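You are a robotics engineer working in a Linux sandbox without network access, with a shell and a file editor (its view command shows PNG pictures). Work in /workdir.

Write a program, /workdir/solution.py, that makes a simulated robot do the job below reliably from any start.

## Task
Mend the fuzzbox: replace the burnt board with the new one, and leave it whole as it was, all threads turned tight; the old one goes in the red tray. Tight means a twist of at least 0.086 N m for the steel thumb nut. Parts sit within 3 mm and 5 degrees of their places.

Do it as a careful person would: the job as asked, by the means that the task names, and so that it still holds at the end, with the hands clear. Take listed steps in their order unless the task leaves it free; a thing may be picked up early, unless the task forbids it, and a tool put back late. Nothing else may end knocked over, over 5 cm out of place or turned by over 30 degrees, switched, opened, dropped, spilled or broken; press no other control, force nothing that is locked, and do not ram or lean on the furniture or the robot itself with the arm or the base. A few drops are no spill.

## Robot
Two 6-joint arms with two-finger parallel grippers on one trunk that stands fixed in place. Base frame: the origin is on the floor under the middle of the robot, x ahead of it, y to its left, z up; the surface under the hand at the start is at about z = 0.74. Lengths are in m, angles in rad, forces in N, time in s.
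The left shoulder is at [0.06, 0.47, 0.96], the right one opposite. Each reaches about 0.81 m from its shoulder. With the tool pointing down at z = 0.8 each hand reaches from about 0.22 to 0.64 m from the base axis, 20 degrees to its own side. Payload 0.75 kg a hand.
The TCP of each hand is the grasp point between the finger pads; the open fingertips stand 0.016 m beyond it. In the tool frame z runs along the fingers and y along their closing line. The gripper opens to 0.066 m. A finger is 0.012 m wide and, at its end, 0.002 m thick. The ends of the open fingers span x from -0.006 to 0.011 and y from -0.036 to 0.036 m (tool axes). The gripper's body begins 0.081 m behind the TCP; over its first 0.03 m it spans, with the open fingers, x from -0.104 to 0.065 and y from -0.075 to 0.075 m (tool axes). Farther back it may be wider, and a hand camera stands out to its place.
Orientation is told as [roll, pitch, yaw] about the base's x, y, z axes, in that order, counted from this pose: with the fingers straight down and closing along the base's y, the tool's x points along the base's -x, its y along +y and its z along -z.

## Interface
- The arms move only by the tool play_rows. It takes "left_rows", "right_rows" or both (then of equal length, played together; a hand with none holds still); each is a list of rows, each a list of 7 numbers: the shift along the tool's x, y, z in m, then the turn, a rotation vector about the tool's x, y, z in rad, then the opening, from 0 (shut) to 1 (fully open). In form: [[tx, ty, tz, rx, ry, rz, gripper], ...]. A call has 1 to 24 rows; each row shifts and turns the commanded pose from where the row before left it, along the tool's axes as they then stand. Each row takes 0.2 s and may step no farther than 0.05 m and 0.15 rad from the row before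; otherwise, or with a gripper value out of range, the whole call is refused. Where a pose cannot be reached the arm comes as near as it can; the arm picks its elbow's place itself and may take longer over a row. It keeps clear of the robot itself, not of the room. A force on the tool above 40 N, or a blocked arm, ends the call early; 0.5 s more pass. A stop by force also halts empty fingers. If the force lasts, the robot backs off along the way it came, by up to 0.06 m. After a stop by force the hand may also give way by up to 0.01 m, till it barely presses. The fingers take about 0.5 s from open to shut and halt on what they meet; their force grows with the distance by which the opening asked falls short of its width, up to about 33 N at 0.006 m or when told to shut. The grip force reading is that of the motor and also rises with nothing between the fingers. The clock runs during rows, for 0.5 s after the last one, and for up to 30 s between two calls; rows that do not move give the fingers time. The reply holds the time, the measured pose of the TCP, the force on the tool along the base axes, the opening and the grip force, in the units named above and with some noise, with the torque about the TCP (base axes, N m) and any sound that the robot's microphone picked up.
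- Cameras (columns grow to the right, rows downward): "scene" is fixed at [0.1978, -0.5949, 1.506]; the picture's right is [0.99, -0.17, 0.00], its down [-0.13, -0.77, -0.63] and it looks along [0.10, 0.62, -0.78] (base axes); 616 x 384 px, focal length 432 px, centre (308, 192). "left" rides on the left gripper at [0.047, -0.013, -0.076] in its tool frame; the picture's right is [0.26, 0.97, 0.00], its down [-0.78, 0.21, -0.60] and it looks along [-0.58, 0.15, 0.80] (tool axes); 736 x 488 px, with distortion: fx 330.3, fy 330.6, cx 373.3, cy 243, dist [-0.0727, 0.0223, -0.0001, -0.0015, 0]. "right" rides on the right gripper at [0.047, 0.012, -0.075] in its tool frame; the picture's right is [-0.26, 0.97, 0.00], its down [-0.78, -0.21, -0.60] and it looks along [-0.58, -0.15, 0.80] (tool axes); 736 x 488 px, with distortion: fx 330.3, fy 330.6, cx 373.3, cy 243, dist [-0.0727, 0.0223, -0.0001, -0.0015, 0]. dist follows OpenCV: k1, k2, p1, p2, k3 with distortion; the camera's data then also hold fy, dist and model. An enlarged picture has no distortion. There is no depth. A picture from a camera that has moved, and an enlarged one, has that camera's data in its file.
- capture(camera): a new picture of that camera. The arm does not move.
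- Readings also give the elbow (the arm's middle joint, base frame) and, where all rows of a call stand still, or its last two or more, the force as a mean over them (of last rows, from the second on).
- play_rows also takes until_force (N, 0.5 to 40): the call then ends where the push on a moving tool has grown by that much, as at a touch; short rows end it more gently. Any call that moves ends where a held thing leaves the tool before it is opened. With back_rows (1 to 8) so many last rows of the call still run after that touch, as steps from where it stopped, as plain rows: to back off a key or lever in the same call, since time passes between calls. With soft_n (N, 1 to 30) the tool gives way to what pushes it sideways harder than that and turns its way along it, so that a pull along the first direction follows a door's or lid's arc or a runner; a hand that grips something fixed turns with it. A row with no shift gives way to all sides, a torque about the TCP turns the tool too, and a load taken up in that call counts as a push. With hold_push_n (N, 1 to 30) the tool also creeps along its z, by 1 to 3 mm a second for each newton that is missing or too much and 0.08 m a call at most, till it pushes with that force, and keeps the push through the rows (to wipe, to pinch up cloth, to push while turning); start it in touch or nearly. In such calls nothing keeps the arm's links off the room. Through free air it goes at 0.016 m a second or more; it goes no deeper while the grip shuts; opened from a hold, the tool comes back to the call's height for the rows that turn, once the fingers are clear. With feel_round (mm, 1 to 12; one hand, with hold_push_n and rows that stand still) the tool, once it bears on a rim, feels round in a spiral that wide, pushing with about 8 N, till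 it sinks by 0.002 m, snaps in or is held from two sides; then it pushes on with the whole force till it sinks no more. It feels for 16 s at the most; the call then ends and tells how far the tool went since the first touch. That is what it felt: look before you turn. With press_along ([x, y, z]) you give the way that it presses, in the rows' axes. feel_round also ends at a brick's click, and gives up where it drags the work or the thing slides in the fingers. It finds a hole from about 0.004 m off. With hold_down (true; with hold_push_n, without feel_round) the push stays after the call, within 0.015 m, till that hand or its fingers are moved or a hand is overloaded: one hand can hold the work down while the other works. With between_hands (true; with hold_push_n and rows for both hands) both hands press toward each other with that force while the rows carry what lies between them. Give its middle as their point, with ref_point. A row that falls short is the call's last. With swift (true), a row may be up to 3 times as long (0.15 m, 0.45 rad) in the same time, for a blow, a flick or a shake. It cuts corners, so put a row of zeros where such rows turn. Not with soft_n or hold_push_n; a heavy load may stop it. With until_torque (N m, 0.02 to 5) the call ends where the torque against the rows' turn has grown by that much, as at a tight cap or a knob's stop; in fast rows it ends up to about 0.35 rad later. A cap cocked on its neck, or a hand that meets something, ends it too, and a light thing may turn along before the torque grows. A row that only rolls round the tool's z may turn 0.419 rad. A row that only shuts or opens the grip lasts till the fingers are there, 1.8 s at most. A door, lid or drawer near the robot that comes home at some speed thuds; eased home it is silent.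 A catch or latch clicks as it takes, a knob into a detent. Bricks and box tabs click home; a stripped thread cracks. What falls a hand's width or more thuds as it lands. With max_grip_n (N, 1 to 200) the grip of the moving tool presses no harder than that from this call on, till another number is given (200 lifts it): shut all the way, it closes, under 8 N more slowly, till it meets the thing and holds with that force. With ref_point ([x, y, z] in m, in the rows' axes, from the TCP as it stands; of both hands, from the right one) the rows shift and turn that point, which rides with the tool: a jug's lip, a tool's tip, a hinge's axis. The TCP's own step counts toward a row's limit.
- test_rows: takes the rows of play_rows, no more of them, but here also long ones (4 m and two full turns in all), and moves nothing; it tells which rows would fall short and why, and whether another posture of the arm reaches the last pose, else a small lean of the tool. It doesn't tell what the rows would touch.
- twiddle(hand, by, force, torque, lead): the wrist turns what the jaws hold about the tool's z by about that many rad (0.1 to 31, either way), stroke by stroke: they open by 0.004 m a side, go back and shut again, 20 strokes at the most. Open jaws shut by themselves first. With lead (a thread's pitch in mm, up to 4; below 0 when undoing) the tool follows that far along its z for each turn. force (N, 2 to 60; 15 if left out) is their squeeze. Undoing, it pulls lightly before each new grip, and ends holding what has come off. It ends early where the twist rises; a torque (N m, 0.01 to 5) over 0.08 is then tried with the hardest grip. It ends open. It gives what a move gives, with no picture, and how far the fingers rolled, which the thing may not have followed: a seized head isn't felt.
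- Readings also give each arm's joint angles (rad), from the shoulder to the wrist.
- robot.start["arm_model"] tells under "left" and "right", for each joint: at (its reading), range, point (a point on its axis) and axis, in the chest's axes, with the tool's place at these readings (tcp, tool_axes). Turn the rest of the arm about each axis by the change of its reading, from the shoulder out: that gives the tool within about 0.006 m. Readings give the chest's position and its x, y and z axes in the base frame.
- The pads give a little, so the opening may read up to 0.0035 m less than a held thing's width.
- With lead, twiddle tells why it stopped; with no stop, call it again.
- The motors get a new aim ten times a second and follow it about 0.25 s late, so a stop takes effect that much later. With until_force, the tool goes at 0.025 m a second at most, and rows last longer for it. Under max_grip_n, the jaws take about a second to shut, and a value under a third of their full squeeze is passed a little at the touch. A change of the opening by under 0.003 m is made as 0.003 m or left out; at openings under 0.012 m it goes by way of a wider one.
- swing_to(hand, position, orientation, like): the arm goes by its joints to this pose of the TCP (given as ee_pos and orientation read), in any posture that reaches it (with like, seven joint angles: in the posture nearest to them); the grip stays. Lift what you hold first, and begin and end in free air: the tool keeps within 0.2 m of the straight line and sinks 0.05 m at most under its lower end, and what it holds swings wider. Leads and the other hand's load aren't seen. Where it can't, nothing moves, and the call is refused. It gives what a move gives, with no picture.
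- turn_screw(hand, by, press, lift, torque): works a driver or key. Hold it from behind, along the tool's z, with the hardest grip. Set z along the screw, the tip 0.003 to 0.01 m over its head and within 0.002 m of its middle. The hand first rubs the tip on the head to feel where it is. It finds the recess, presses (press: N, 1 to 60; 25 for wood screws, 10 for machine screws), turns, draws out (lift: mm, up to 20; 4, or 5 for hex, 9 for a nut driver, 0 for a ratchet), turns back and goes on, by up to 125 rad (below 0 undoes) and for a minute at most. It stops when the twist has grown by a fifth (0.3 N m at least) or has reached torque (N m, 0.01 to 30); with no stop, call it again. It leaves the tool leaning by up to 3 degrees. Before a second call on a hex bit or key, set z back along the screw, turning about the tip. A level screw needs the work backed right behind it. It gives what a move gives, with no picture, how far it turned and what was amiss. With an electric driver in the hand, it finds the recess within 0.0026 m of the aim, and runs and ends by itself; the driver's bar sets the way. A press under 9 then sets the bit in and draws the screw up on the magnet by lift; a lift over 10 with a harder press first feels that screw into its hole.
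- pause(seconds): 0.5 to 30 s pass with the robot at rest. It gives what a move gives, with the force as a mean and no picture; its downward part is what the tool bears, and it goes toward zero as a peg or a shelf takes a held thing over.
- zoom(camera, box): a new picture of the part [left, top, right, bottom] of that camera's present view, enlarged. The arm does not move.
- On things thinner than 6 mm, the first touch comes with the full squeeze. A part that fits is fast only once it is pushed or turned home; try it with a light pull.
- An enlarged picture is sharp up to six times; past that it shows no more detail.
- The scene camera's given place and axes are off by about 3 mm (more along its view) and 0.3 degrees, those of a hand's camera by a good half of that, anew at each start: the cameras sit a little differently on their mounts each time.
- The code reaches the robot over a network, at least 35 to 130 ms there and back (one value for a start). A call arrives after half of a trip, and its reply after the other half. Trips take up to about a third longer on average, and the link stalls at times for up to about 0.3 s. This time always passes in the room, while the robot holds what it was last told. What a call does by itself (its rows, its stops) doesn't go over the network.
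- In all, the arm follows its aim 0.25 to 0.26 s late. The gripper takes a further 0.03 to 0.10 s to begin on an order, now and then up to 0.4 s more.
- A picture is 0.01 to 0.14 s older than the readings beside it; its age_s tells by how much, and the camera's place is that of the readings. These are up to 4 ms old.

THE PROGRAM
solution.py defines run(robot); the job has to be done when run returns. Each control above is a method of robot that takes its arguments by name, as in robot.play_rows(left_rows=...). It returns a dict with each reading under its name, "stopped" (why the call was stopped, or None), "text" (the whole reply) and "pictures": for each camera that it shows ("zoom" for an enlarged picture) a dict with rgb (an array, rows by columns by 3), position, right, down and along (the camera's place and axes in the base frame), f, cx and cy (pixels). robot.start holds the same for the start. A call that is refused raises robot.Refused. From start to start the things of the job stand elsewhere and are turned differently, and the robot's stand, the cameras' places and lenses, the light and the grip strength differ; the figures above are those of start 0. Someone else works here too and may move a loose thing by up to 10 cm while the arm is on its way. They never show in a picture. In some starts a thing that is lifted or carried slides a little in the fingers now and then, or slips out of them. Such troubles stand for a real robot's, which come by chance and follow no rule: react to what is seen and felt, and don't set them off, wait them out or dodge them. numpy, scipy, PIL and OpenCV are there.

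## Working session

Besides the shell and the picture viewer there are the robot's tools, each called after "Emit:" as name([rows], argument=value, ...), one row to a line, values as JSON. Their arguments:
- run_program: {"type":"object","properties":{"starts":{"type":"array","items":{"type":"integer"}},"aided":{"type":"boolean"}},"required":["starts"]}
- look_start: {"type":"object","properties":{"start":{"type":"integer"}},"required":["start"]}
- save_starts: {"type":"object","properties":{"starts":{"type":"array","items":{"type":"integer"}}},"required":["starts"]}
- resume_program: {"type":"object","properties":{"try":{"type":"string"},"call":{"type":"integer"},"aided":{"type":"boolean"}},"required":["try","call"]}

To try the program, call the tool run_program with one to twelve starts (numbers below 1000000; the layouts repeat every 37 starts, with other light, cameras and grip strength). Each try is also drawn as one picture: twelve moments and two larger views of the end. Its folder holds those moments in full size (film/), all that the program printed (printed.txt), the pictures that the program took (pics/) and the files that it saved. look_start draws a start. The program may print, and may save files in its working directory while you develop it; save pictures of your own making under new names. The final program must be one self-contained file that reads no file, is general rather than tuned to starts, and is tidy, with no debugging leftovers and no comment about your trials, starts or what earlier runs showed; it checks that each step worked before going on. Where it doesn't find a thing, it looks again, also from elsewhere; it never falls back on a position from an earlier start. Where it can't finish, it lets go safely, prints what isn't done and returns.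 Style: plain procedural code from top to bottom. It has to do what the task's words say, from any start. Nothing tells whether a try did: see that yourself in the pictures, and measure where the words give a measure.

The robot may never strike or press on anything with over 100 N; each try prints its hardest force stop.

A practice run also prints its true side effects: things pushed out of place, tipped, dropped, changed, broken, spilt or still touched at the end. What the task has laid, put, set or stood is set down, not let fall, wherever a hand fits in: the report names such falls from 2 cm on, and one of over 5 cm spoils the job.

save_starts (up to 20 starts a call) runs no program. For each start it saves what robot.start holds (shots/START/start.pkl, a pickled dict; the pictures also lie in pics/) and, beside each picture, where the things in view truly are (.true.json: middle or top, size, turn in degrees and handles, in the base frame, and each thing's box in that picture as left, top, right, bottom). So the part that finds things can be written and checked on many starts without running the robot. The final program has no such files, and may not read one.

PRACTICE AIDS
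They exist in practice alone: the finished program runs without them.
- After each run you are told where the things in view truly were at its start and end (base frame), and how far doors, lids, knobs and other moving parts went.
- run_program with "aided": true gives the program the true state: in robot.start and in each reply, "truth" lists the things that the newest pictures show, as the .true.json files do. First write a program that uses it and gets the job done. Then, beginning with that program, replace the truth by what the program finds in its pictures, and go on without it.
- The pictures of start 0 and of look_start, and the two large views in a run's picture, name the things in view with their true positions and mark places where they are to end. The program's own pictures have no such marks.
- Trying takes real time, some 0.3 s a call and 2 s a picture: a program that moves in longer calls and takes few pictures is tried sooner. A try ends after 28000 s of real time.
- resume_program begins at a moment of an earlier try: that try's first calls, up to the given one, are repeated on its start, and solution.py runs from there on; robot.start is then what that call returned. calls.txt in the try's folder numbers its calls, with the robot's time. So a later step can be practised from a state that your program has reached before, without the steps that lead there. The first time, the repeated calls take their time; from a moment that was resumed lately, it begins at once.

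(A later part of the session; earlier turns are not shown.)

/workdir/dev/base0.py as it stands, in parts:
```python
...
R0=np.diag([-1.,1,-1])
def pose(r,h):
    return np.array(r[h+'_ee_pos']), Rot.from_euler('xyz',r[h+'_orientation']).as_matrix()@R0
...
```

```bash
cd /workdir; cat >> dev/base0.py <<'E'
class A:
    def __init__(s,robot):
        s.robot=robot; s.r=robot.start; s.cmd={h:pose(s.r,h) for h in ('left','right')}; s.g={'left':1.,'right':1.}
    def go(s,h,p,R,g=None,step=.03,**kw):
        p0,Ra=s.cmd[h]; p=np.array(p,float)
        if g is not None: s.g[h]=g
        rv=Rot.from_matrix(Ra.T@R).as_rotvec()
        n=int(max(1,np.ceil(np.linalg.norm(p-p0)/step),np.ceil(np.linalg.norm(rv)/.14)))
        rows=[]
        for i in range(n):
            Ri=Ra@Rot.from_rotvec(rv*i/n).as_matrix()
            rows.append([*map(float,Ri.T@(p-p0)/n),*map(float,rv/n),s.g[h]])
        s.r=s.robot.play_rows(**{h+'_rows':rows},**kw)
        s.cmd[h]=(p,R)
        q,Q=pose(s.r,h)
        print('go',h,p.round(4),'err mm',((q-p)*1e3).round(1),'deg',np.degrees(Rot.from_matrix(Q@R.T).as_rotvec()).round(2),s.r[h+'_contact_force'],s.r[h+'_wrist_torque'],s.r['stopped'],s.r['clock'])
        return s.r
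def E(r,p,y): return Rot.from_euler('xyz',[r,p,y]).as_matrix()@R0
E
cat dev/base0.py > solution.py; cat >> solution.py <<'E'
def run(robot):
    a=A(robot)
    for b in ([100,150,190,215],[170,110,260,175],[130,200,220,275],[190,160,270,235]):
        robot.zoom(camera='scene',box=b)
    a.go('right',[0.3,-0.3,1.0],E(0,0,0))
    print(a.r['text'], a.r.get('pictures',{}).keys())
    a.go('left',[0.47,0.03,0.99],E(0,-.3,-.26))
    r=robot.capture(camera='left'); print(r['text'])
    robot.zoom(camera='left',box=[200,100,550,332])
    a.go('left',[0.38,0.04,0.86],E(0,0.3,-.26))
    r=robot.capture(camera='left')
    r=robot.zoom(camera='left',box=[200,0,550,232]); print(r['text']); print({k:v for k,v in r['pictures']['zoom'].items() if k!='rgb'}, r['pictures']['zoom']['rgb'].shape)
    for i in range(3): a.go('left',[0.38,0.04,0.86],E(0,0.3,-.26))
    a.go('left',[0.38,0.04,0.84],E(0,0.0,0))
    r=robot.capture(camera='left')
    for i in range(1,6): a.go('left',[0.38+.001*i,0.04,0.84],E(0,0.0,0))
    for i in range(4,-6,-1): a.go('left',[0.38+.001*i,0.04,0.84],E(0,0.0,0))
    for i in range(1,8): a.go('left',[0.375,0.04,0.84+.001*i],E(0,0.0,0))
    for i in range(6,-4,-1): a.go('left',[0.375,0.04,0.84+.001*i],E(0,0.0,0))
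    print(a.r['text'])
E
```

```text
(no output)
```

Emit:
run_program(starts=[8])

```text
start 8: the program ran to its end; ended at 34 s after 48 calls; force stops 0; side effects: none; picture: runs/004_start8/film.png
truly, at the start (base frame, m): fuzzbox case middle [0.41, 0.042, 0.769], turned -94.0 degrees; fuzzbox cover middle [0.41, 0.042, 0.793], turned -94.0 degrees; new board middle [0.49, 0.33, 0.756], turned -61.0 degrees; steel thumb nut middle [0.4, 0.1, 0.789], turned -94.0 degrees; steel thumb nut middle [0.391, -0.014, 0.789], turned -94.0 degrees; cream pedal knob middle [0.449, 0.063, 0.793], turned -94.0 degrees; cream pedal knob middle [0.446, 0.015, 0.793], turned -94.0 degrees; red tray top [0.503, -0.265, 0.744], turned -81.0 degrees; blue spares tray middle [0.49, 0.33, 0.746], turned -61.0 degrees; red tray middle [0.503, -0.265, 0.752], turned -81.0 degrees; fuzzbox leaflet middle [0.721, 0.031, 0.873], turned -99.0 degrees
truly, at the end (base frame, m): fuzzbox case middle [0.41, 0.042, 0.769], turned -94.0 degrees; fuzzbox cover middle [0.41, 0.042, 0.793], turned -94.0 degrees; new board middle [0.49, 0.33, 0.756], turned -61.0 degrees; steel thumb nut middle [0.4, 0.1, 0.789], turned -94.0 degrees; steel thumb nut middle [0.391, -0.014, 0.789], turned -94.0 degrees; cream pedal knob middle [0.449, 0.063, 0.793], turned -94.0 degrees; cream pedal knob middle [0.446, 0.015, 0.793], turned -94.0 degrees; red tray top [0.503, -0.265, 0.744], turned -81.0 degrees; blue spares tray middle [0.49, 0.33, 0.746], turned -61.0 degrees; red tray middle [0.503, -0.265, 0.752], turned -81.0 degrees; fuzzbox leaflet middle [0.721, 0.031, 0.873], turned -99.0 degrees
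err mm [  3.    3.5 -11.4] deg [1.09 0.4  0.11] [5.2, -7.9, -4.2] [-0.09, 0.02, -0.08] None 24.3
go left [0.375 0.04  0.845] err mm [  2.7   3.6 -12. ] deg [1.2  0.52 0.11] [6.3, -7.3, -3.3] [-0.09, 0.01, -0.03] None 25.1
go left [0.375 0.04  0.846] err mm [  2.5   4.  -11.3] deg [1.2  0.52 0.11] [5.3, -7.5, -3.7] [-0.13, -0.02, -0.05] None 25.9
go left [0.375 0.04  0.847] err mm [  2.5   3.7 -11.2] deg [1.09 0.4  0.11] [6.7, -7.9, -2.8] [-0.11, 0.0, -0.05] None 26.6
go left [0.375 0.04  0.846] err mm [  2.5   3.7 -10. ] deg [1.09 0.4  0.11] [6.6, -7.3, -2.2] [-0.05, 0.05, -0.03] None 27.4
go left [0.375 0.04  0.845] err mm [ 2.5  3.6 -8.9] deg [1.09 0.4  0.11] [3.9, -4.5, -3.0] [0.02, 0.11, -0.04] None 28.1
go left [0.375 0.04  0.844] err mm [ 2.6  3.4 -7.8] deg [1.03 0.29 0.11] [5.0, -5.1, -1.9] [0.06, 0.12, -0.03] None 28.9
go left [0.375 0.04  0.843] err mm [ 2.8  3.  -6.9] deg [1.03 0.29 0.11] [4.0, -4.4, -1.6] [0.07, 0.09, -0.04] None 29.7
go left [0.375 0.04  0.842] err mm [ 3.3  2.4 -6. ] deg [0.8  0.17 0.11] [6.0, -8.6, -1.0] [0.03, 0.08, -0.01] None 30.5
go left [0.375 0.04  0.841] err mm [ 3.3  2.3 -5. ] deg [0.69 0.12 0.11] [5.0, -5.1, -1.6] [0.06, 0.09, -0.06] None 31.2
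go left [0.375 0.04  0.84 ] err mm [ 3.3  2.2 -4. ] deg [0.69 0.12 0.11] [1.7, -2.6, -0.5] [0.06, 0.13, -0.04] None 32.0
go left [0.375 0.04  0.839] err mm [ 3.2  2.  -3.8] deg [0.63 0.   0.11] [5.0, -5.7, -0.6] [0.04, 0.11, -0.06] None 32.8
go left [0.375 0.04  0.838] err mm [ 3.5  1.6 -3. ] deg [ 0.52 -0.11  0.12] [5.5, -7.4, 0.3] [0.06, 0.08, -0.06] None 33.5
go left [0.375 0.04  0.837] err mm [ 3.4  1.6 -2. ] deg [ 0.52 -0.11  0.12] [3.5, -3.3, 0.3] [-0.03, 0.03, -0.04] None 34.3
clock: 34.3
left_ee_pos: [0.3784, 0.0416, 0.835]
left_orientation: [0.009, -0.002, 0.002]
left_contact_force: [3.5, -3.3, 0.3]
left_wrist_torque: [-0.03, 0.03, -0.04]
left_gripper_width: 0.066
left_gripper_force: 0.1
left_joint angles: [0.934, 0.771, 0.0, 1.136, -0.005, 1.241, 0.935]
left_elbow: [0.2099, 0.2681, 1.134]
right_ee_pos: [0.2996, -0.299, 0.9992]
right_orientation: [0.004, 0.005, -0.004]
right_contact_force: [2.1, 2.1, -0.1]
right_wrist_torque: [-0.03, 0.05, -0.08]
right_gripper_width: 0.066
right_gripper_force: 0.1
right_joint angles: [0.616, -0.187, 0.0, 1.983, 0.005, 1.349, 0.62]
right_elbow: [0.0621, -0.4688, 1.2659]
left joints allow a turn about the tool's z of: [4.014, -2.094]
chest position: [-0.0001, -0.0001, 0.96]
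chest axes: [[1.0, 0.0, 0.0], [0.0, 1.0, 0.0], [0.0, 0.0, 1.0]]
```

```bash
cd /workdir; grep -E '^go|dict_keys|position.: ' runs/004_start8/printed.txt | head -32; ls runs/004_start8/pics; cat > dev/mont.py <<'E'
import sys,cv2,numpy as np
def mont(ims,cols,scale=1.,out='/tmp/a.png'):
    ims=[cv2.imread(i) if isinstance(i,str) else i for i in ims]
    ims=[cv2.resize(i,None,fx=scale,fy=scale,interpolation=cv2.INTER_AREA if scale<1 else cv2.INTER_CUBIC) for i in ims]
    H=max(i.shape[0] for i in ims);W=max(i.shape[1] for i in ims)
    rows=-(-len(ims)//cols)
    M=np.zeros((rows*H,cols*W,3),np.uint8)
    for k,i in enumerate(ims): M[k//cols*H:k//cols*H+i.shape[0],k%cols*W:k%cols*W+i.shape[1]]=i
    cv2.imwrite(out,M)
if __name__=='__main__': mont(sys.argv[3:],int(sys.argv[1]),float(sys.argv[2]))
E
python3 dev/mont.py 2 1 $(ls runs/004_start8/pics/*zoom.png | head -4)
```

```text
go right [ 0.3 -0.3  1. ] err mm [1.6 2.9 0.3] deg [ 0.12  0.23 -0.23] [5.5, 5.2, 1.9] [-0.1, 0.04, -0.08] None 2.0
chest axes: [[1.0, 0.0, 0.0], [0.0, 1.0, 0.0], [0.0, 0.0, 1.0]] dict_keys([])
go left [0.47 0.03 0.99] err mm [0.8 1.1 0.2] deg [0.31 0.1  0.49] [-11.9, 14.2, -5.0] [-0.08, 0.04, 0.04] None 4.1
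go left [0.38 0.04 0.86] err mm [ 0.9 -1.7  3.8] deg [-0.1  -0.57 -0.53] [-7.0, 7.3, 0.0] [-0.06, -0.06, -0.07] None 6.1
{'position': array([0.3548, 0.0326, 0.9483]), 'right': array([0.0193, 0.9967, 0.0793]), 'down': array([ 0.9362, -0.0459,  0.3485]), 'along': array([ 0.351 ,  0.0675, -0.9339]), 'f': 657.5, 'cx': 362.6, 'cy': 508.2, 'age_s': 0.135} (486, 736, 3)
go left [0.38 0.04 0.86] err mm [ 0.3 -0.9  2.6] deg [ 0.19 -0.35 -0.49] [-9.0, 10.2, 0.1] [-0.1, -0.12, -0.08] None 7.0
go left [0.38 0.04 0.86] err mm [ 0.3 -0.9  2.6] deg [ 0.19 -0.35 -0.49] [-8.6, 9.1, 1.4] [-0.08, -0.09, -0.07] None 7.7
go left [0.38 0.04 0.86] err mm [ 0.4 -0.9  2.5] deg [ 0.19 -0.35 -0.49] [-6.8, 9.1, 0.5] [-0.1, -0.04, -0.1] None 8.5
go left [0.38 0.04 0.84] err mm [  1.7   2.4 -10. ] deg [ 0.69  0.57 -0.23] [9.5, -11.6, -3.0] [-0.03, 0.06, -0.1] None 9.7
go left [0.381 0.04  0.84 ] err mm [  0.9   2.8 -10.2] deg [ 0.69  0.4  -0.12] [7.4, -9.3, -2.5] [-0.07, 0.04, -0.02] None 10.5
go left [0.382 0.04  0.84 ] err mm [ -0.1   2.9 -10.1] deg [ 0.69  0.4  -0.12] [4.3, -5.3, -3.1] [-0.07, -0.02, 0.01] None 11.3
go left [0.383 0.04  0.84 ] err mm [-1.4  3.4 -9.9] deg [ 0.92  0.63 -0.12] [-2.7, 2.8, -2.0] [-0.14, -0.01, 0.01] None 12.0
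go left [0.384 0.04  0.84 ] err mm [-1.4  2.7 -8.2] deg [ 0.69  0.51 -0.12] [-5.3, 5.1, -3.3] [-0.09, -0.01, 0.04] None 12.8
go left [0.385 0.04  0.84 ] err mm [-2.4  2.3 -7.2] deg [ 0.69  0.4  -0.12] [-4.8, 4.9, -2.0] [-0.13, -0.01, 0.02] None 13.6
go left [0.384 0.04  0.84 ] err mm [-1.3  2.2 -7. ] deg [ 0.57  0.4  -0.12] [0.5, -1.1, -1.9] [0.03, 0.08, 0.08] None 14.3
go left [0.383 0.04  0.84 ] err mm [-0.1  2.  -6.9] deg [ 0.57  0.4  -0.12] [2.1, -4.0, -2.0] [0.02, 0.07, 0.02] None 15.1
go left [0.382 0.04  0.84 ] err mm [ 1.   1.9 -6.9] deg [ 0.63  0.29 -0.12] [2.9, -3.2, -1.3] [0.07, 0.11, -0.01] None 15.8
go left [0.381 0.04  0.84 ] err mm [ 1.9  3.  -7.2] deg [ 0.92  0.4  -0.18] [0.8, -0.5, -2.6] [-0.09, -0.04, -0.07] None 16.6
go left [0.38 0.04 0.84] err mm [ 2.9  3.1 -7. ] deg [ 0.92  0.4  -0.12] [0.5, -1.3, -1.1] [-0.1, 0.01, -0.08] None 17.4
go left [0.379 0.04  0.84 ] err mm [ 4.1  2.7 -6.9] deg [ 0.92  0.29 -0.12] [8.4, -9.1, -2.1] [0.01, 0.11, -0.05] None 18.2
go left [0.378 0.04  0.84 ] err mm [ 4.6  2.4 -6.9] deg [ 0.92  0.29 -0.  ] [8.1, -9.5, -1.8] [0.04, 0.11, -0.06] None 19.0
go left [0.377 0.04  0.84 ] err mm [ 3.6  2.7 -9.5] deg [ 1.03  0.4  -0.  ] [8.9, -11.7, -2.1] [0.05, 0.1, -0.08] None 19.8
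go left [0.376 0.04  0.84 ] err mm [  3.6   2.8 -10.3] deg [1.03 0.4  0.11] [8.9, -11.7, -2.7] [-0.01, 0.14, -0.04] None 20.5
go left [0.375 0.04  0.84 ] err mm [  3.7   2.9 -10. ] deg [1.09 0.4  0.11] [10.0, -11.4, -2.7] [0.03, 0.07, -0.09] None 21.3
go left [0.375 0.04  0.841] err mm [ 3.8  2.8 -9.7] deg [0.97 0.29 0.11] [9.6, -11.7, -3.1] [-0.03, 0.08, -0.06] None 22.0
go left [0.375 0.04  0.842] err mm [  3.5   3.1 -10.4] deg [1.03 0.4  0.11] [7.1, -9.6, -3.9] [-0.13, 0.02, -0.07] None 22.8
go left [0.375 0.04  0.843] err mm [  3.    3.6 -11.3] deg [1.2  0.52 0.11] [5.8, -5.5, -3.8] [-0.09, 0.04, -0.06] None 23.6
go left [0.375 0.04  0.844] err mm [  3.    3.5 -11.4] deg [1.09 0.4  0.11] [5.2, -7.9, -4.2] [-0.09, 0.02, -0.08] None 24.3
go left [0.375 0.04  0.845] err mm [  2.7   3.6 -12. ] deg [1.2  0.52 0.11] [6.3, -7.3, -3.3] [-0.09, 0.01, -0.03] None 25.1
go left [0.375 0.04  0.846] err mm [  2.5   4.  -11.3] deg [1.2  0.52 0.11] [5.3, -7.5, -3.7] [-0.13, -0.02, -0.05] None 25.9
go left [0.375 0.04  0.847] err mm [  2.5   3.7 -11.2] deg [1.09 0.4  0.11] [6.7, -7.9, -2.8] [-0.11, 0.0, -0.05] None 26.6
go left [0.375 0.04  0.846] err mm [  2.5   3.7 -10. ] deg [1.09 0.4  0.11] [6.6, -7.3, -2.2] [-0.05, 0.05, -0.03] None 27.4
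000_left.json
000_left.png
000_right.json
000_right.png
000_scene.json
000_scene.png
001_zoom.json
001_zoom.png
002_zoom.json
002_zoom.png
003_zoom.json
003_zoom.png
004_zoom.json
004_zoom.png
007_left.json
007_left.png
008_zoom.json
008_zoom.png
011_left.json
011_left.png
012_zoom.json
012_zoom.png
017_left.json
017_left.png
```

View /tmp/a.png

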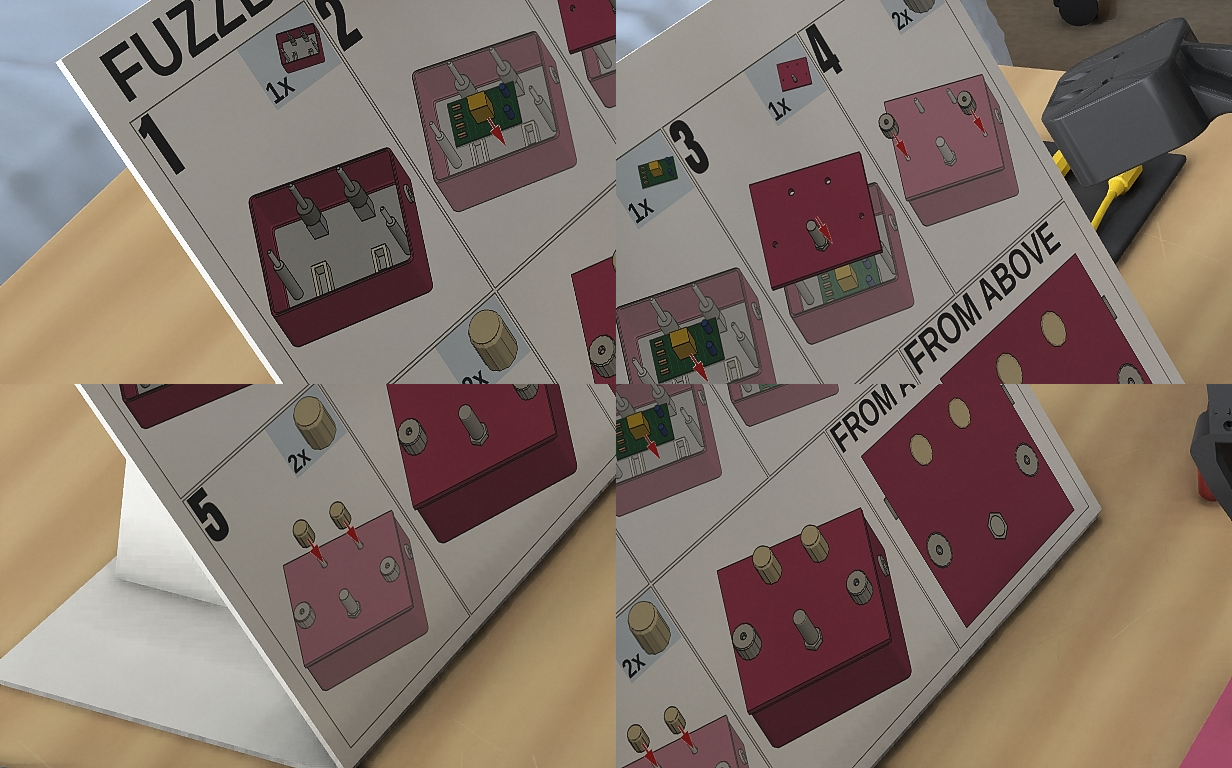

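```bash
cd /workdir; P=runs/004_start8/pics; python3 dev/mont.py 2 1 $P/008_zoom.png $P/011_left.png $P/012_zoom.png $P/017_left.png
```

```text
(no output)
```

View /tmp/a.png

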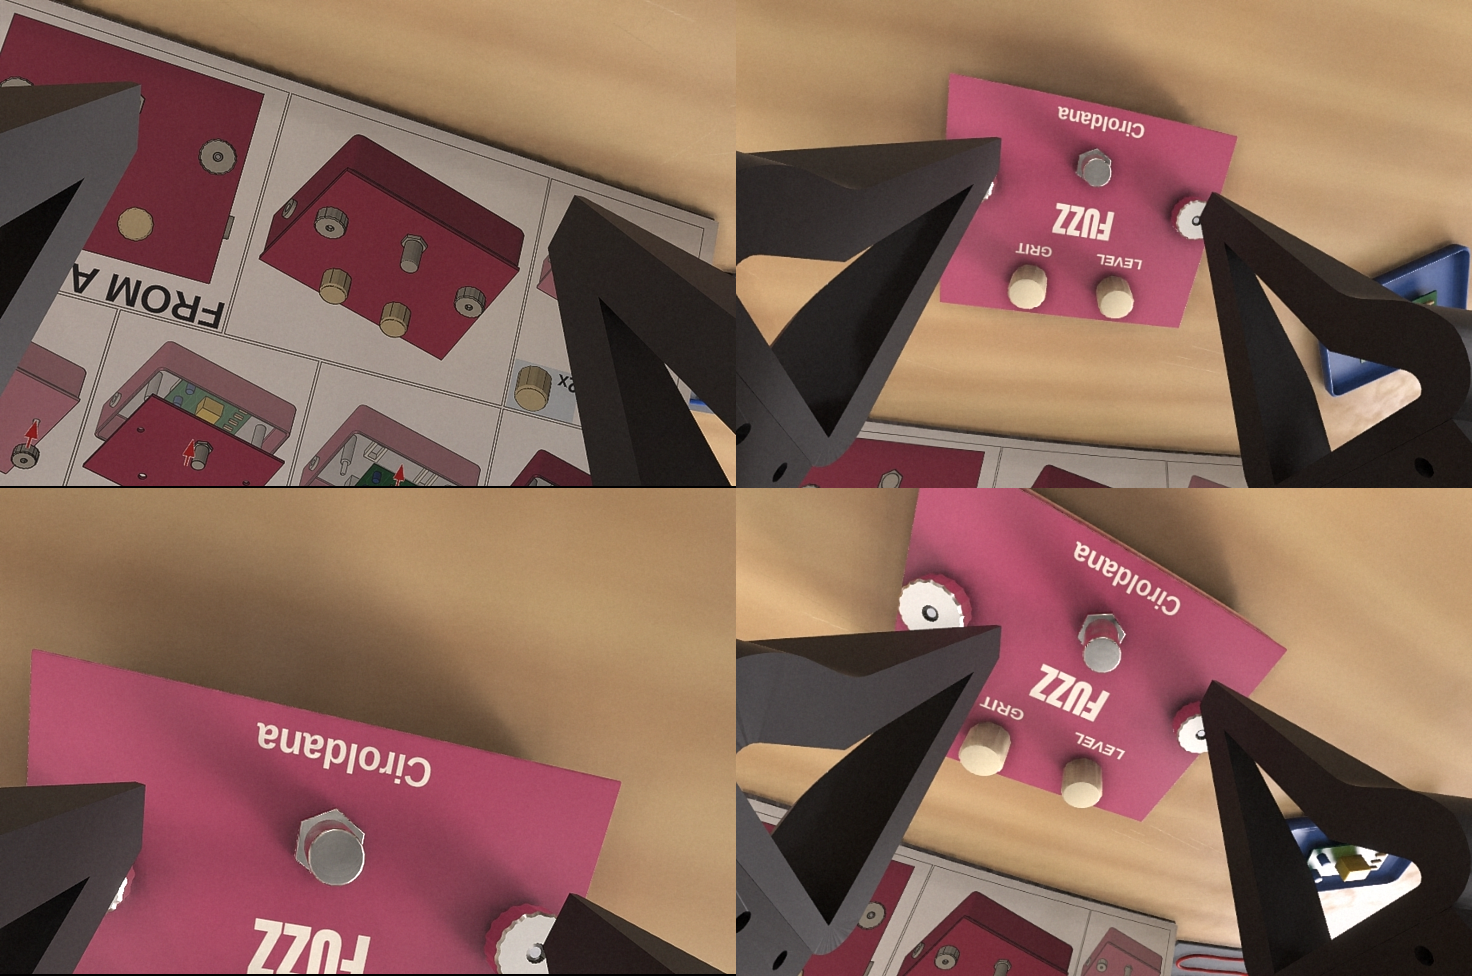

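```bash
cd /workdir; cat > dev/kin.py <<'E'
import numpy as np, cv2, pickle
from scipy.spatial.transform import Rotation as Rot
R0=np.diag([-1.,1,-1])
JI=[0,1,3,4,5,6]
def rot(v): return cv2.Rodrigues(np.asarray(v,float))[0]
def rvec(R): return Rot.from_matrix(R).as_rotvec()
def E(r,p,y): return Rot.from_euler('xyz',[r,p,y]).as_matrix()@R0
def pose(r,h): return np.array(r[h+'_ee_pos']), E(*r[h+'_orientation'])
def model(s,h):
    m=s['arm_model'][h]; c=np.array(s['chest position'])
    U,_,V=np.linalg.svd(np.array(m['tool_axes']).T)
    return dict(at=np.array(m['at'])[JI],pt=np.array(m['point'])[JI]+c,ax=np.array([a/np.linalg.norm(a) for a in np.array(m['axis'])[JI]]),tcp=np.array(m['tcp'])+c,R=U@V)
def fk(m,q):
    R=np.eye(3);t=np.zeros(3);P=[];A=[]
    for i in range(6):
        P.append(R@m['pt'][i]+t);A.append(R@m['ax'][i])
        Q=rot(m['ax'][i]*(q[i]-m['at'][i]))
        t=t+R@(m['pt'][i]-Q@m['pt'][i]);R=R@Q
    p=R@m['tcp']+t;P=np.array(P);A=np.array(A)
    return p,R@m['R'],np.vstack([np.cross(A,p-P).T,A.T]),P,A
def ik(m,p,R,q):
    q=q.copy()
    for _ in range(30):
        a,B,J=fk(m,q)[:3]
        e=np.r_[p-a,rvec(R@B.T)]
        if np.abs(e).max()<1e-7:break
        d=np.linalg.solve(J.T@J+1e-8*np.eye(6),J.T@e); q+=d*min(1,.4/np.abs(d).max())
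    return q
def qest(m,r,h):
    q0=np.array(r[h+'_joint angles'])[JI];p,R=pose(r,h)
    a,B,J,P,A=fk(m,q0)
    Je=np.zeros((3,6));Je[:,:2]=np.cross(A[:2],P[2]-P[:2]).T
    M=np.vstack([J[:3]/1e-4,J[3:]/7e-4,np.eye(6)/7e-4,Je/1e-4])
    b=np.r_[(p-a)/1e-4,rvec(R@B.T)/7e-4,np.zeros(6),(np.array(r[h+'_elbow'])-P[2])/1e-4]
    d=np.linalg.lstsq(M,b,rcond=None)[0]
    return q0+d,b-M@d
E
cat > solution.py <<'E'
import sys; sys.path.insert(0,'/workdir/dev')
from kin import *
def run(robot):
    s=robot.start;log=[]
    cmd={h:pose(s,h) for h in('left','right')}
    def play(h,poses,**kw):
        rows=[]
        for p,R in poses:
            p0,Ra=cmd[h]; rows.append([*map(float,Ra.T@(p-p0)),*map(float,rvec(Ra.T@R)),1.]); cmd[h]=(p,R)
        return robot.play_rows(**{h+'_rows':rows},**kw)
    robot.swing_to(hand='right',position=[.3,-.3,1.],orientation=[0,0,0])
    h='left';m=model(s,h)
    r=robot.swing_to(hand=h,position=[.38,.04,.88],orientation=[0,0,0]); cmd[h]=(np.array([.38,.04,.88]),E(0,0,0))
    q0=ik(m,*cmd[h],m['at'])
    def goq(tag,qs):
        r=play(h,[fk(m,q)[:2] for q in qs]); log.append((tag,qs,r))
    for i in range(4): goq('still',[q0])
    sg=np.array([1,-1,1,1,1,1.])
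    for k in list(range(1,20))+list(range(18,-20,-1)): goq('stair',[q0+sg*.002*k])
    for rep in range(6):
        goq('rep',[q0+sg*.04,q0+sg*.04,q0+sg*.02,q0])
    for rep in range(6):
        goq('rep2',[q0+sg*.04,q0+sg*.04,q0+sg*.02,q0+sg*.0007*rep])
    for rep in range(4):
        goq('dith',[q0+sg*.002*rep+sg*.03*(1-k/15)*(-1)**k for k in range(16)])
    for i in range(4): goq('still',[q0+sg*.006]*5)
    pickle.dump((s,q0,log),open('log.pkl','wb'))
E
cat > dev/an1.py <<'E'
import sys
from kin import *
np.set_printoptions(precision=1,suppress=True,linewidth=200,floatmode='fixed')
s,q0,log=pickle.load(open(sys.argv[1]+'/log.pkl','rb'))
m=model(s,'left');RES=[]
for tag,qs,r in log:
    q,res=qest(m,r,'left');J=fk(m,q)[2];RES.append(res)
    tau=J.T@np.r_[r['left_contact_force'],r['left_wrist_torque']]
    print(tag,'%5.1f'%((qs[-1]-q0)[0]*1e3),' '.join('%5.1f'%v for v in (q-q0)*1e3),'| e',' '.join('%5.1f'%v for v in (q-qs[-1])*1e3),'| tau',' '.join('%5.2f'%v for v in tau))
print(np.mean(RES,0),np.std(RES,0))
E
```

```text
(no output)
```

Emit:
run_program(starts=[8])

```text
start 8: the program crashed; ended at 50 s after 64 calls; force stops 0; side effects: none; picture: runs/005_start8/film.png
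truly, at the start (base frame, m): fuzzbox case middle [0.41, 0.042, 0.769], turned -94.0 degrees; fuzzbox cover middle [0.41, 0.042, 0.793], turned -94.0 degrees; new board middle [0.49, 0.33, 0.756], turned -61.0 degrees; steel thumb nut middle [0.4, 0.1, 0.789], turned -94.0 degrees; steel thumb nut middle [0.391, -0.014, 0.789], turned -94.0 degrees; cream pedal knob middle [0.449, 0.063, 0.793], turned -94.0 degrees; cream pedal knob middle [0.446, 0.015, 0.793], turned -94.0 degrees; red tray top [0.503, -0.265, 0.744], turned -81.0 degrees; blue spares tray middle [0.49, 0.33, 0.746], turned -61.0 degrees; red tray middle [0.503, -0.265, 0.752], turned -81.0 degrees; fuzzbox leaflet middle [0.721, 0.031, 0.873], turned -99.0 degrees
truly, at the end (base frame, m): fuzzbox case middle [0.41, 0.042, 0.769], turned -94.0 degrees; fuzzbox cover middle [0.41, 0.042, 0.793], turned -94.0 degrees; new board middle [0.49, 0.33, 0.756], turned -61.0 degrees; steel thumb nut middle [0.4, 0.1, 0.789], turned -94.0 degrees; steel thumb nut middle [0.391, -0.014, 0.789], turned -94.0 degrees; cream pedal knob middle [0.449, 0.063, 0.793], turned -94.0 degrees; cream pedal knob middle [0.446, 0.015, 0.793], turned -94.0 degrees; red tray top [0.503, -0.265, 0.744], turned -81.0 degrees; fuzzbox leaflet middle [0.721, 0.031, 0.873], turned -99.0 degrees; blue spares tray middle [0.49, 0.33, 0.746], turned -61.0 degrees; red tray middle [0.503, -0.265, 0.752], turned -81.0 degrees
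Traceback (most recent call last):
  File "solution.py", line 21, in run
    goq('rep',[q0+sg*.04,q0+sg*.04,q0+sg*.02,q0])
    ~~~^^^^^^^^^^^^^^^^^^^^^^^^^^^^^^^^^^^^^^^^^^
  File "solution.py", line 16, in goq
    r=play(h,[fk(m,q)[:2] for q in qs]); log.append((tag,qs,r))
  File "solution.py", line 10, in play
    return robot.play_rows(**{h+'_rows':rows},**kw)
           ~~~~~~~~~~~~~~~^^^^^^^^^^^^^^^^^^^^^^^^^
Refused: row 1 steps farther than a row can; nothing moved
```

```bash
cd /workdir/dev; python3 an1.py $(ls -d ../runs/* | tail -1)
```

```text
Traceback (most recent call last):
  File "/workdir/dev/an1.py", line 4, in <module>
    s,q0,log=pickle.load(open(sys.argv[1]+'/log.pkl','rb'))
                         ~~~~^^^^^^^^^^^^^^^^^^^^^^^^^^^^^
FileNotFoundError: [Errno 2] No such file or directory: '../runs/005_start8/log.pkl'
```

```bash
cd /workdir; sed -i "s/    for rep in range(6):\n        goq('rep',/X/; s/^    sg=np.array(\[1,-1,1,1,1,1.\])/    sg=np.array([1,-1,1,1,1,1.])/" solution.py; python3 - <<'E'
s=open('/workdir/solution.py').read()
s=s.replace("    for rep in range(6):\n        goq('rep',","    goq('back',[q0])\n    for rep in range(6):\n        goq('rep',")
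open('/workdir/solution.py','w').write(s)
E
```

```text
(no output)
```

Emit:
run_program(starts=[8])

```text
start 8: the program ran to its end; ended at 89 s after 84 calls; force stops 0; side effects: none; picture: runs/006_start8/film.png
truly, at the start (base frame, m): fuzzbox case middle [0.41, 0.042, 0.769], turned -94.0 degrees; fuzzbox cover middle [0.41, 0.042, 0.793], turned -94.0 degrees; new board middle [0.49, 0.33, 0.756], turned -61.0 degrees; steel thumb nut middle [0.4, 0.1, 0.789], turned -94.0 degrees; steel thumb nut middle [0.391, -0.014, 0.789], turned -94.0 degrees; cream pedal knob middle [0.449, 0.063, 0.793], turned -94.0 degrees; cream pedal knob middle [0.446, 0.015, 0.793], turned -94.0 degrees; red tray top [0.503, -0.265, 0.744], turned -81.0 degrees; blue spares tray middle [0.49, 0.33, 0.746], turned -61.0 degrees; red tray middle [0.503, -0.265, 0.752], turned -81.0 degrees; fuzzbox leaflet middle [0.721, 0.031, 0.873], turned -99.0 degrees
truly, at the end (base frame, m): fuzzbox case middle [0.41, 0.042, 0.769], turned -94.0 degrees; fuzzbox cover middle [0.41, 0.042, 0.793], turned -94.0 degrees; new board middle [0.49, 0.33, 0.756], turned -61.0 degrees; steel thumb nut middle [0.4, 0.1, 0.789], turned -94.0 degrees; steel thumb nut middle [0.391, -0.014, 0.789], turned -94.0 degrees; cream pedal knob middle [0.449, 0.063, 0.793], turned -94.0 degrees; cream pedal knob middle [0.446, 0.015, 0.793], turned -94.0 degrees; red tray top [0.503, -0.265, 0.744], turned -81.0 degrees; red tray middle [0.503, -0.265, 0.752], turned -81.0 degrees; blue spares tray middle [0.49, 0.33, 0.746], turned -61.0 degrees; fuzzbox leaflet middle [0.721, 0.031, 0.873], turned -99.0 degrees
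```

```bash
cd /workdir/dev; python3 an1.py $(ls -d ../runs/* | tail -1)
```

```text
still   0.0   1.8   8.8  17.7  -1.0   1.1  -6.5 | e   1.8   8.8  17.7  -1.0   1.1  -6.5 | tau  0.18  1.85  3.96 -0.02  2.69 -0.07
still   0.0   1.8   8.9  17.4  -1.0   1.3  -6.5 | e   1.8   8.9  17.4  -1.0   1.3  -6.5 | tau  0.17  1.09  3.41 -0.05  2.56 -0.11
still   0.0   1.6   8.9  17.6  -1.2   1.3  -6.6 | e   1.6   8.9  17.6  -1.2   1.3  -6.6 | tau  0.29  1.42  3.46  0.01  2.45 -0.05
still   0.0   1.5   9.2  17.2  -1.3   1.3  -6.6 | e   1.5   9.2  17.2  -1.3   1.3  -6.6 | tau -0.41  0.95  2.99 -0.23  2.25 -0.06
stair   2.0   1.6   9.2  17.2  -1.5  -0.9  -3.0 | e  -0.4  11.2  15.2  -3.5  -2.9  -5.0 | tau -0.27 -0.49  0.68 -0.19  0.88 -0.09
stair   4.0   1.6   9.5  16.4  -1.5  -0.6  -1.0 | e  -2.4  13.5  12.4  -5.5  -4.6  -5.0 | tau -0.13  0.04  1.04 -0.17  0.87 -0.11
stair   6.0   1.8   9.7  16.0   4.5   7.7   0.3 | e  -4.2  15.7  10.0  -1.5   1.7  -5.7 | tau -0.20  0.12  0.84 -0.18  0.71 -0.06
stair   8.0   2.2   9.6  16.3   4.7   5.9   2.5 | e  -5.8  17.6   8.3  -3.3  -2.1  -5.5 | tau -0.25 -0.30 -0.61 -0.22 -0.41 -0.10
stair  10.0   4.6   8.9  20.8   4.7   2.4   4.7 | e  -5.4  18.9  10.8  -5.3  -7.6  -5.3 | tau -0.42 -0.62 -2.23 -0.27 -1.65 -0.08
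stair  12.0   4.7   8.7  21.4  10.4  17.0   5.0 | e  -7.3  20.7   9.4  -1.6   5.0  -7.0 | tau -0.10  1.13  1.92 -0.13  1.10 -0.08
stair  14.0   7.6   9.6  19.6  11.5  17.7   7.8 | e  -6.4  23.6   5.6  -2.5   3.7  -6.2 | tau -0.07  1.38  1.87 -0.15  0.93 -0.10
stair  16.0  11.0   9.3  20.1  11.5  17.8  11.5 | e  -5.0  25.3   4.1  -4.5   1.8  -4.5 | tau  0.17 -0.17 -1.29 -0.08 -1.07 -0.10
stair  18.0  12.3   9.1  20.9  12.2  17.1  12.6 | e  -5.7  27.1   2.9  -5.8  -0.9  -5.4 | tau -0.13 -0.62 -2.73 -0.16 -2.11 -0.15
stair  20.0  12.9   9.3  21.2  19.7  23.5  12.5 | e  -7.1  29.3   1.2  -0.3   3.5  -7.5 | tau -0.18 -0.48 -1.69 -0.14 -1.32 -0.07
stair  22.0  15.5   9.4  21.1  18.5  24.2  14.4 | e  -6.5  31.4  -0.9  -3.5   2.2  -7.6 | tau -0.24 -0.87 -2.94 -0.19 -2.17 -0.14
stair  24.0  18.0   9.3  24.5  19.5  24.0  17.5 | e  -6.0  33.3   0.5  -4.5   0.0  -6.5 | tau  0.19 -1.12 -3.24  0.01 -2.33 -0.08
stair  26.0  19.2   8.6  26.7  22.4  24.1  18.7 | e  -6.8  34.6   0.7  -3.6  -1.9  -7.3 | tau -0.16 -0.74 -3.87 -0.15 -3.08 -0.08
stair  28.0  21.3   5.5  35.0  27.0  22.7  19.1 | e  -6.7  33.5   7.0  -1.0  -5.3  -8.9 | tau -0.53  0.06 -2.73 -0.28 -2.50 -0.06
stair  30.0  25.5   5.6  35.0  27.2  28.1  23.2 | e  -4.5  35.6   5.0  -2.8  -1.9  -6.8 | tau  0.03  0.82 -0.79 -0.05 -1.18 -0.07
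stair  32.0  26.0   5.6  34.3  29.8  31.4  25.1 | e  -6.0  37.6   2.3  -2.2  -0.6  -6.9 | tau -0.61  0.26 -2.37 -0.36 -2.29 -0.13
stair  34.0  27.6   2.9  35.2  32.2  35.0  27.1 | e  -6.4  36.9   1.2  -1.8   1.0  -6.9 | tau -0.39  0.17 -2.59 -0.23 -2.42 -0.11
stair  36.0  29.3   2.2  37.5  33.9  35.5  28.7 | e  -6.7  38.2   1.5  -2.1  -0.5  -7.3 | tau -0.22 -0.32 -3.51 -0.13 -2.92 -0.08
stair  38.0  31.3   1.1  37.8  36.1  39.1  30.5 | e  -6.7  39.1  -0.2  -1.9   1.1  -7.5 | tau -0.41  0.22 -2.71 -0.26 -2.55 -0.11
stair  36.0  31.3   0.9  38.0  36.5  39.7  30.4 | e  -4.7  36.9   2.0   0.5   3.7  -5.6 | tau -0.55 -0.59 -3.37 -0.26 -2.73 -0.11
stair  34.0  31.2   0.6  38.1  36.2  33.8  30.5 | e  -2.8  34.6   4.1   2.2  -0.2  -3.5 | tau  0.18 -0.36 -3.46  0.10 -2.84 -0.03
stair  32.0  30.9   0.5  38.0  36.0  33.9  30.4 | e  -1.1  32.5   6.0   4.0   1.9  -1.6 | tau -0.11  0.41 -0.70  0.03 -0.87 -0.03
stair  30.0  30.7  -2.1  41.2  35.9  31.3  30.3 | e   0.7  27.9  11.2   5.9   1.3   0.3 | tau  0.02  1.39  1.02  0.05  0.12 -0.02
stair  28.0  30.5  -1.7  40.2  27.4  29.8  30.2 | e   2.5  26.3  12.2  -0.6   1.8   2.2 | tau -0.21  0.36 -0.33  0.00 -0.44  0.01
stair  26.0  30.5  -1.8  40.0  26.2  28.4  30.3 | e   4.5  24.2  14.0   0.2   2.4   4.3 | tau  0.22  1.33  1.02  0.17  0.29  0.05
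stair  24.0  29.2  -1.9  37.8  25.3  29.0  28.8 | e   5.2  22.1  13.8   1.3   5.0   4.8 | tau -0.09  1.67  2.79  0.10  1.59  0.12
stair  22.0  27.4  -1.2  36.9  23.8  29.1  26.1 | e   5.4  20.8  14.9   1.8   7.1   4.1 | tau -0.03  1.74  2.66  0.05  1.50  0.08
stair  20.0  25.4  -1.4  28.0  21.7  25.5  22.6 | e   5.4  18.6   8.0   1.7   5.5   2.6 | tau  0.39  0.54  1.18  0.26  0.81  0.12
stair  18.0  20.7  -2.0  28.5  22.0  22.2  17.7 | e   2.7  16.0  10.5   4.0   4.2  -0.3 | tau -0.08  0.61  2.00  0.09  1.45  0.09
stair  16.0  20.7  -1.7  28.1  17.5  20.6  18.2 | e   4.7  14.3  12.1   1.5   4.6   2.2 | tau  0.14  0.65  1.97  0.15  1.49  0.12
stair  14.0  17.0  -2.1  26.4  18.3  20.2  14.3 | e   3.0  11.9  12.4   4.3   6.2   0.3 | tau  0.46  1.67  3.89  0.22  2.56  0.04
stair  12.0  16.0  -2.1  26.3  14.0  15.7  13.3 | e   4.0   9.9  14.3   2.0   3.7   1.3 | tau  0.33  0.71  3.17  0.23  2.48  0.08
stair  10.0  13.2   1.2  23.2  14.0  16.5  11.4 | e   3.2  11.2  13.2   4.0   6.5   1.4 | tau  0.49  0.85  3.56  0.25  2.76  0.10
stair   8.0  13.7   4.4  18.0   9.4  15.1  11.2 | e   5.7  12.4  10.0   1.4   7.1   3.2 | tau  0.48  0.97  3.21  0.27  2.45  0.12
stair   6.0  10.7   8.2  13.1   8.8  14.3   8.8 | e   4.7  14.2   7.1   2.8   8.3   2.8 | tau  0.58  1.61  3.99  0.35  2.71  0.13
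stair   4.0  10.0   8.7  13.0   6.3   7.6   7.8 | e   6.0  12.7   9.0   2.3   3.6   3.8 | tau -0.03  0.42  2.29  0.15  1.91  0.11
stair   2.0   5.8   8.8  13.0   6.6   8.2   4.6 | e   3.8  10.8  11.0   4.6   6.2   2.6 | tau  0.59  1.35  3.47  0.34  2.40  0.12
stair   0.0   5.2   9.9  14.0   2.7  -0.2   4.3 | e   5.2   9.9  14.0   2.7  -0.2   4.3 | tau -0.30  0.25  1.84 -0.05  1.56  0.07
stair  -2.0   2.4  10.3  13.2   2.7   0.1   0.9 | e   4.4   8.3  15.2   4.7   2.1   2.9 | tau -0.01  0.89  2.85  0.19  2.15  0.12
stair  -4.0   0.4  17.0   6.3   0.4  -3.3  -1.3 | e   4.4  13.0  10.3   4.4   0.7   2.7 | tau  0.15 -0.86 -0.29  0.21  0.22  0.09
stair  -6.0  -1.4  16.1   7.5  -0.5  -8.5  -5.1 | e   4.6  10.1  13.5   5.5  -2.5   0.9 | tau  0.46 -0.12  0.96  0.25  0.92  0.05
stair  -8.0  -2.9  17.7   7.5  -6.9  -9.1  -5.6 | e   5.1   9.7  15.5   1.1  -1.1   2.4 | tau  0.02  0.26  2.60  0.13  2.24  0.08
stair -10.0  -4.4  23.0   2.3  -8.2  -8.1  -7.2 | e   5.6  13.0  12.3   1.8   1.9   2.8 | tau  0.16  1.88  4.31  0.17  2.89  0.08
stair -12.0  -6.8  23.1   1.9 -10.1  -8.4  -9.7 | e   5.2  11.1  13.9   1.9   3.6   2.3 | tau  0.03  0.55  2.13  0.14  1.68  0.10
stair -14.0  -8.0  22.4   2.5 -11.7 -13.9 -12.0 | e   6.0   8.4  16.5   2.3   0.1   2.0 | tau  0.17  0.94  3.27  0.17  2.45  0.08
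stair -16.0 -11.8  24.7   1.9 -11.9 -13.8 -14.4 | e   4.2   8.7  17.9   4.1   2.2   1.6 | tau -0.06  1.68  3.81  0.15  2.58  0.13
stair -18.0 -13.1  26.7  -1.2 -14.6 -17.6 -15.7 | e   4.9   8.7  16.8   3.4   0.4   2.3 | tau  0.16  0.82  2.90  0.20  2.21  0.11
stair -20.0 -15.9  30.4  -4.0 -14.1 -17.9 -19.1 | e   4.1  10.4  16.0   5.9   2.1   0.9 | tau  0.07  1.57  3.76  0.16  2.58  0.10
stair -22.0 -16.8  30.6  -4.0 -17.3 -22.4 -19.2 | e   5.2   8.6  18.0   4.7  -0.4   2.8 | tau -0.38  0.80  2.60 -0.02  2.02  0.10
stair -24.0 -20.2  31.5  -5.4 -17.3 -23.0 -22.4 | e   3.8   7.5  18.6   6.7   1.0   1.6 | tau  0.31  0.95  2.93  0.25  2.19  0.08
stair -26.0 -21.2  33.9  -7.9 -22.0 -29.4 -23.2 | e   4.8   7.9  18.1   4.0  -3.4   2.8 | tau -0.08  1.06  2.72  0.10  1.92  0.08
stair -28.0 -22.3  37.2 -12.8 -23.9 -22.7 -24.6 | e   5.7   9.2  15.2   4.1   5.3   3.4 | tau  0.10  1.20  3.86  0.18  2.84  0.05
stair -30.0 -23.9  37.6 -12.5 -27.5 -27.9 -26.0 | e   6.1   7.6  17.5   2.5   2.1   4.0 | tau -0.15  1.36  3.82  0.13  2.85  0.11
stair -32.0 -26.2  41.4 -15.4 -26.7 -29.4 -28.2 | e   5.8   9.4  16.6   5.3   2.6   3.8 | tau  0.65  0.77  2.69  0.39  2.13  0.11
stair -34.0 -28.1  44.6 -19.1 -28.2 -32.1 -31.4 | e   5.9  10.6  14.9   5.8   1.9   2.6 | tau  0.61  1.59  3.93  0.37  2.76  0.10
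stair -36.0 -31.8  46.6 -21.1 -29.4 -35.0 -35.1 | e   4.2  10.6  14.9   6.6   1.0   0.9 | tau  0.14  0.33  1.88  0.18  1.59  0.06
stair -38.0 -32.1  48.5 -24.0 -35.4 -35.1 -36.5 | e   5.9  10.5  14.0   2.6   2.9   1.5 | tau  0.17  1.30  3.84  0.23  2.81  0.05
back   0.0  -2.7  37.8  -1.6  -2.9  -0.7  -9.6 | e  -2.7  37.8  -1.6  -2.9  -0.7  -9.6 | tau -0.02 -0.83 -3.91 -0.18 -3.17 -0.08
rep   0.0   3.4  10.6  13.4   1.5  10.0   4.0 | e   3.4  10.6  13.4   1.5  10.0   4.0 | tau  0.54  1.47  3.66  0.32  2.60  0.09
rep   0.0   2.4   7.3  19.1   1.8   3.1   5.5 | e   2.4   7.3  19.1   1.8   3.1   5.5 | tau -0.19  1.17  3.43  0.05  2.53  0.11
rep   0.0   2.8   9.0  17.3   1.0   2.4   4.8 | e   2.8   9.0  17.3   1.0   2.4   4.8 | tau  0.36  1.01  3.78  0.25  2.95  0.12
rep   0.0   3.0   2.0  29.6   2.3  -3.9   4.2 | e   3.0   2.0  29.6   2.3  -3.9   4.2 | tau  0.51  1.41  3.90  0.31  2.82  0.09
rep   0.0   1.4   6.1  20.7   2.5   1.1   4.4 | e   1.4   6.1  20.7   2.5   1.1   4.4 | tau  0.20  0.90  2.87  0.20  2.16  0.13
rep   0.0   3.0   1.1  31.9   0.6  -3.9   4.4 | e   3.0   1.1  31.9   0.6  -3.9   4.4 | tau  0.46  1.24  3.71  0.29  2.71  0.10
rep2   0.0   0.7   6.2  20.8   3.2   3.4   4.4 | e   0.7   6.2  20.8   3.2   3.4   4.4 | tau  0.04  0.58  2.74  0.15  2.18  0.12
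rep2   0.7   2.9   4.8  23.0   2.2   4.6   5.1 | e   2.2   5.5  22.3   1.5   3.9   4.4 | tau -0.23  1.39  3.78  0.08  2.75  0.11
rep2   1.4   4.0   8.4  16.7   4.1  10.3   5.0 | e   2.6   9.8  15.3   2.7   8.9   3.6 | tau  0.31  1.14  3.69  0.19  2.79  0.06
rep2   2.1   5.4   0.3  31.9   5.8  -3.3   9.0 | e   3.3   2.4  29.8   3.7  -5.4   6.9 | tau  0.16  1.19  3.68  0.22  2.71  0.13
rep2   2.8   7.4   2.1  25.6   4.1   5.1   9.7 | e   4.6   4.9  22.8   1.3   2.3   6.9 | tau -0.12  1.37  3.74  0.05  2.72  0.10
rep2   3.5   6.2   1.5  26.6   6.3   2.0   7.3 | e   2.7   5.0  23.1   2.8  -1.5   3.8 | tau -0.02  1.24  3.55  0.13  2.59  0.07
dith   0.0   1.0  17.8  12.5  -4.2  -1.7  -0.5 | e   1.0  17.8  12.5  -4.2  -1.7  -0.5 | tau  0.29  0.13  0.55  0.14  0.38 -0.03
dith   2.0   1.3  18.5  13.4   0.3   2.5   3.5 | e  -0.7  20.5  11.4  -1.7   0.5   1.5 | tau -0.15 -0.45 -0.99 -0.14 -0.65 -0.08
dith   4.0   4.3  14.4  23.0   5.9  -0.2   4.3 | e   0.3  18.4  19.0   1.9  -4.2   0.3 | tau -0.26  0.87  1.35 -0.15  0.76  0.02
dith   6.0   6.5  12.5  20.9   6.1   2.4   8.5 | e   0.5  18.5  14.9   0.1  -3.6   2.5 | tau  0.29  0.30 -0.00  0.03 -0.15 -0.01
still   6.0   6.6  12.3  20.9   6.1   2.3   8.5 | e   0.6  18.3  14.9   0.1  -3.7   2.5 | tau  0.11  0.74  0.31  0.02 -0.10 -0.03
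still   6.0   6.6  10.8  22.3   5.9   1.6   8.5 | e   0.6  16.8  16.3  -0.1  -4.4   2.5 | tau -0.29  0.63  0.19 -0.12 -0.14  0.01
still   6.0   6.8  10.7  22.1   5.4   1.3   9.2 | e   0.8  16.7  16.1  -0.6  -4.7   3.2 | tau  0.15  0.46 -0.03  0.04 -0.26 -0.02
still   6.0   6.8  10.7  22.0   5.4   1.4   9.2 | e   0.8  16.7  16.0  -0.6  -4.6   3.2 | tau -0.40  0.08 -0.41 -0.14 -0.36  0.04
[ 0.1 -0.1 -0.2 -0.0 -0.0  0.0  0.2  0.1 -0.1  0.1  0.2 -0.0  0.0 -0.0  0.4] [0.7 1.0 1.0 0.9 0.7 0.7 0.9 1.1 1.3 1.0 0.9 0.7 2.2 2.6 2.4]
```

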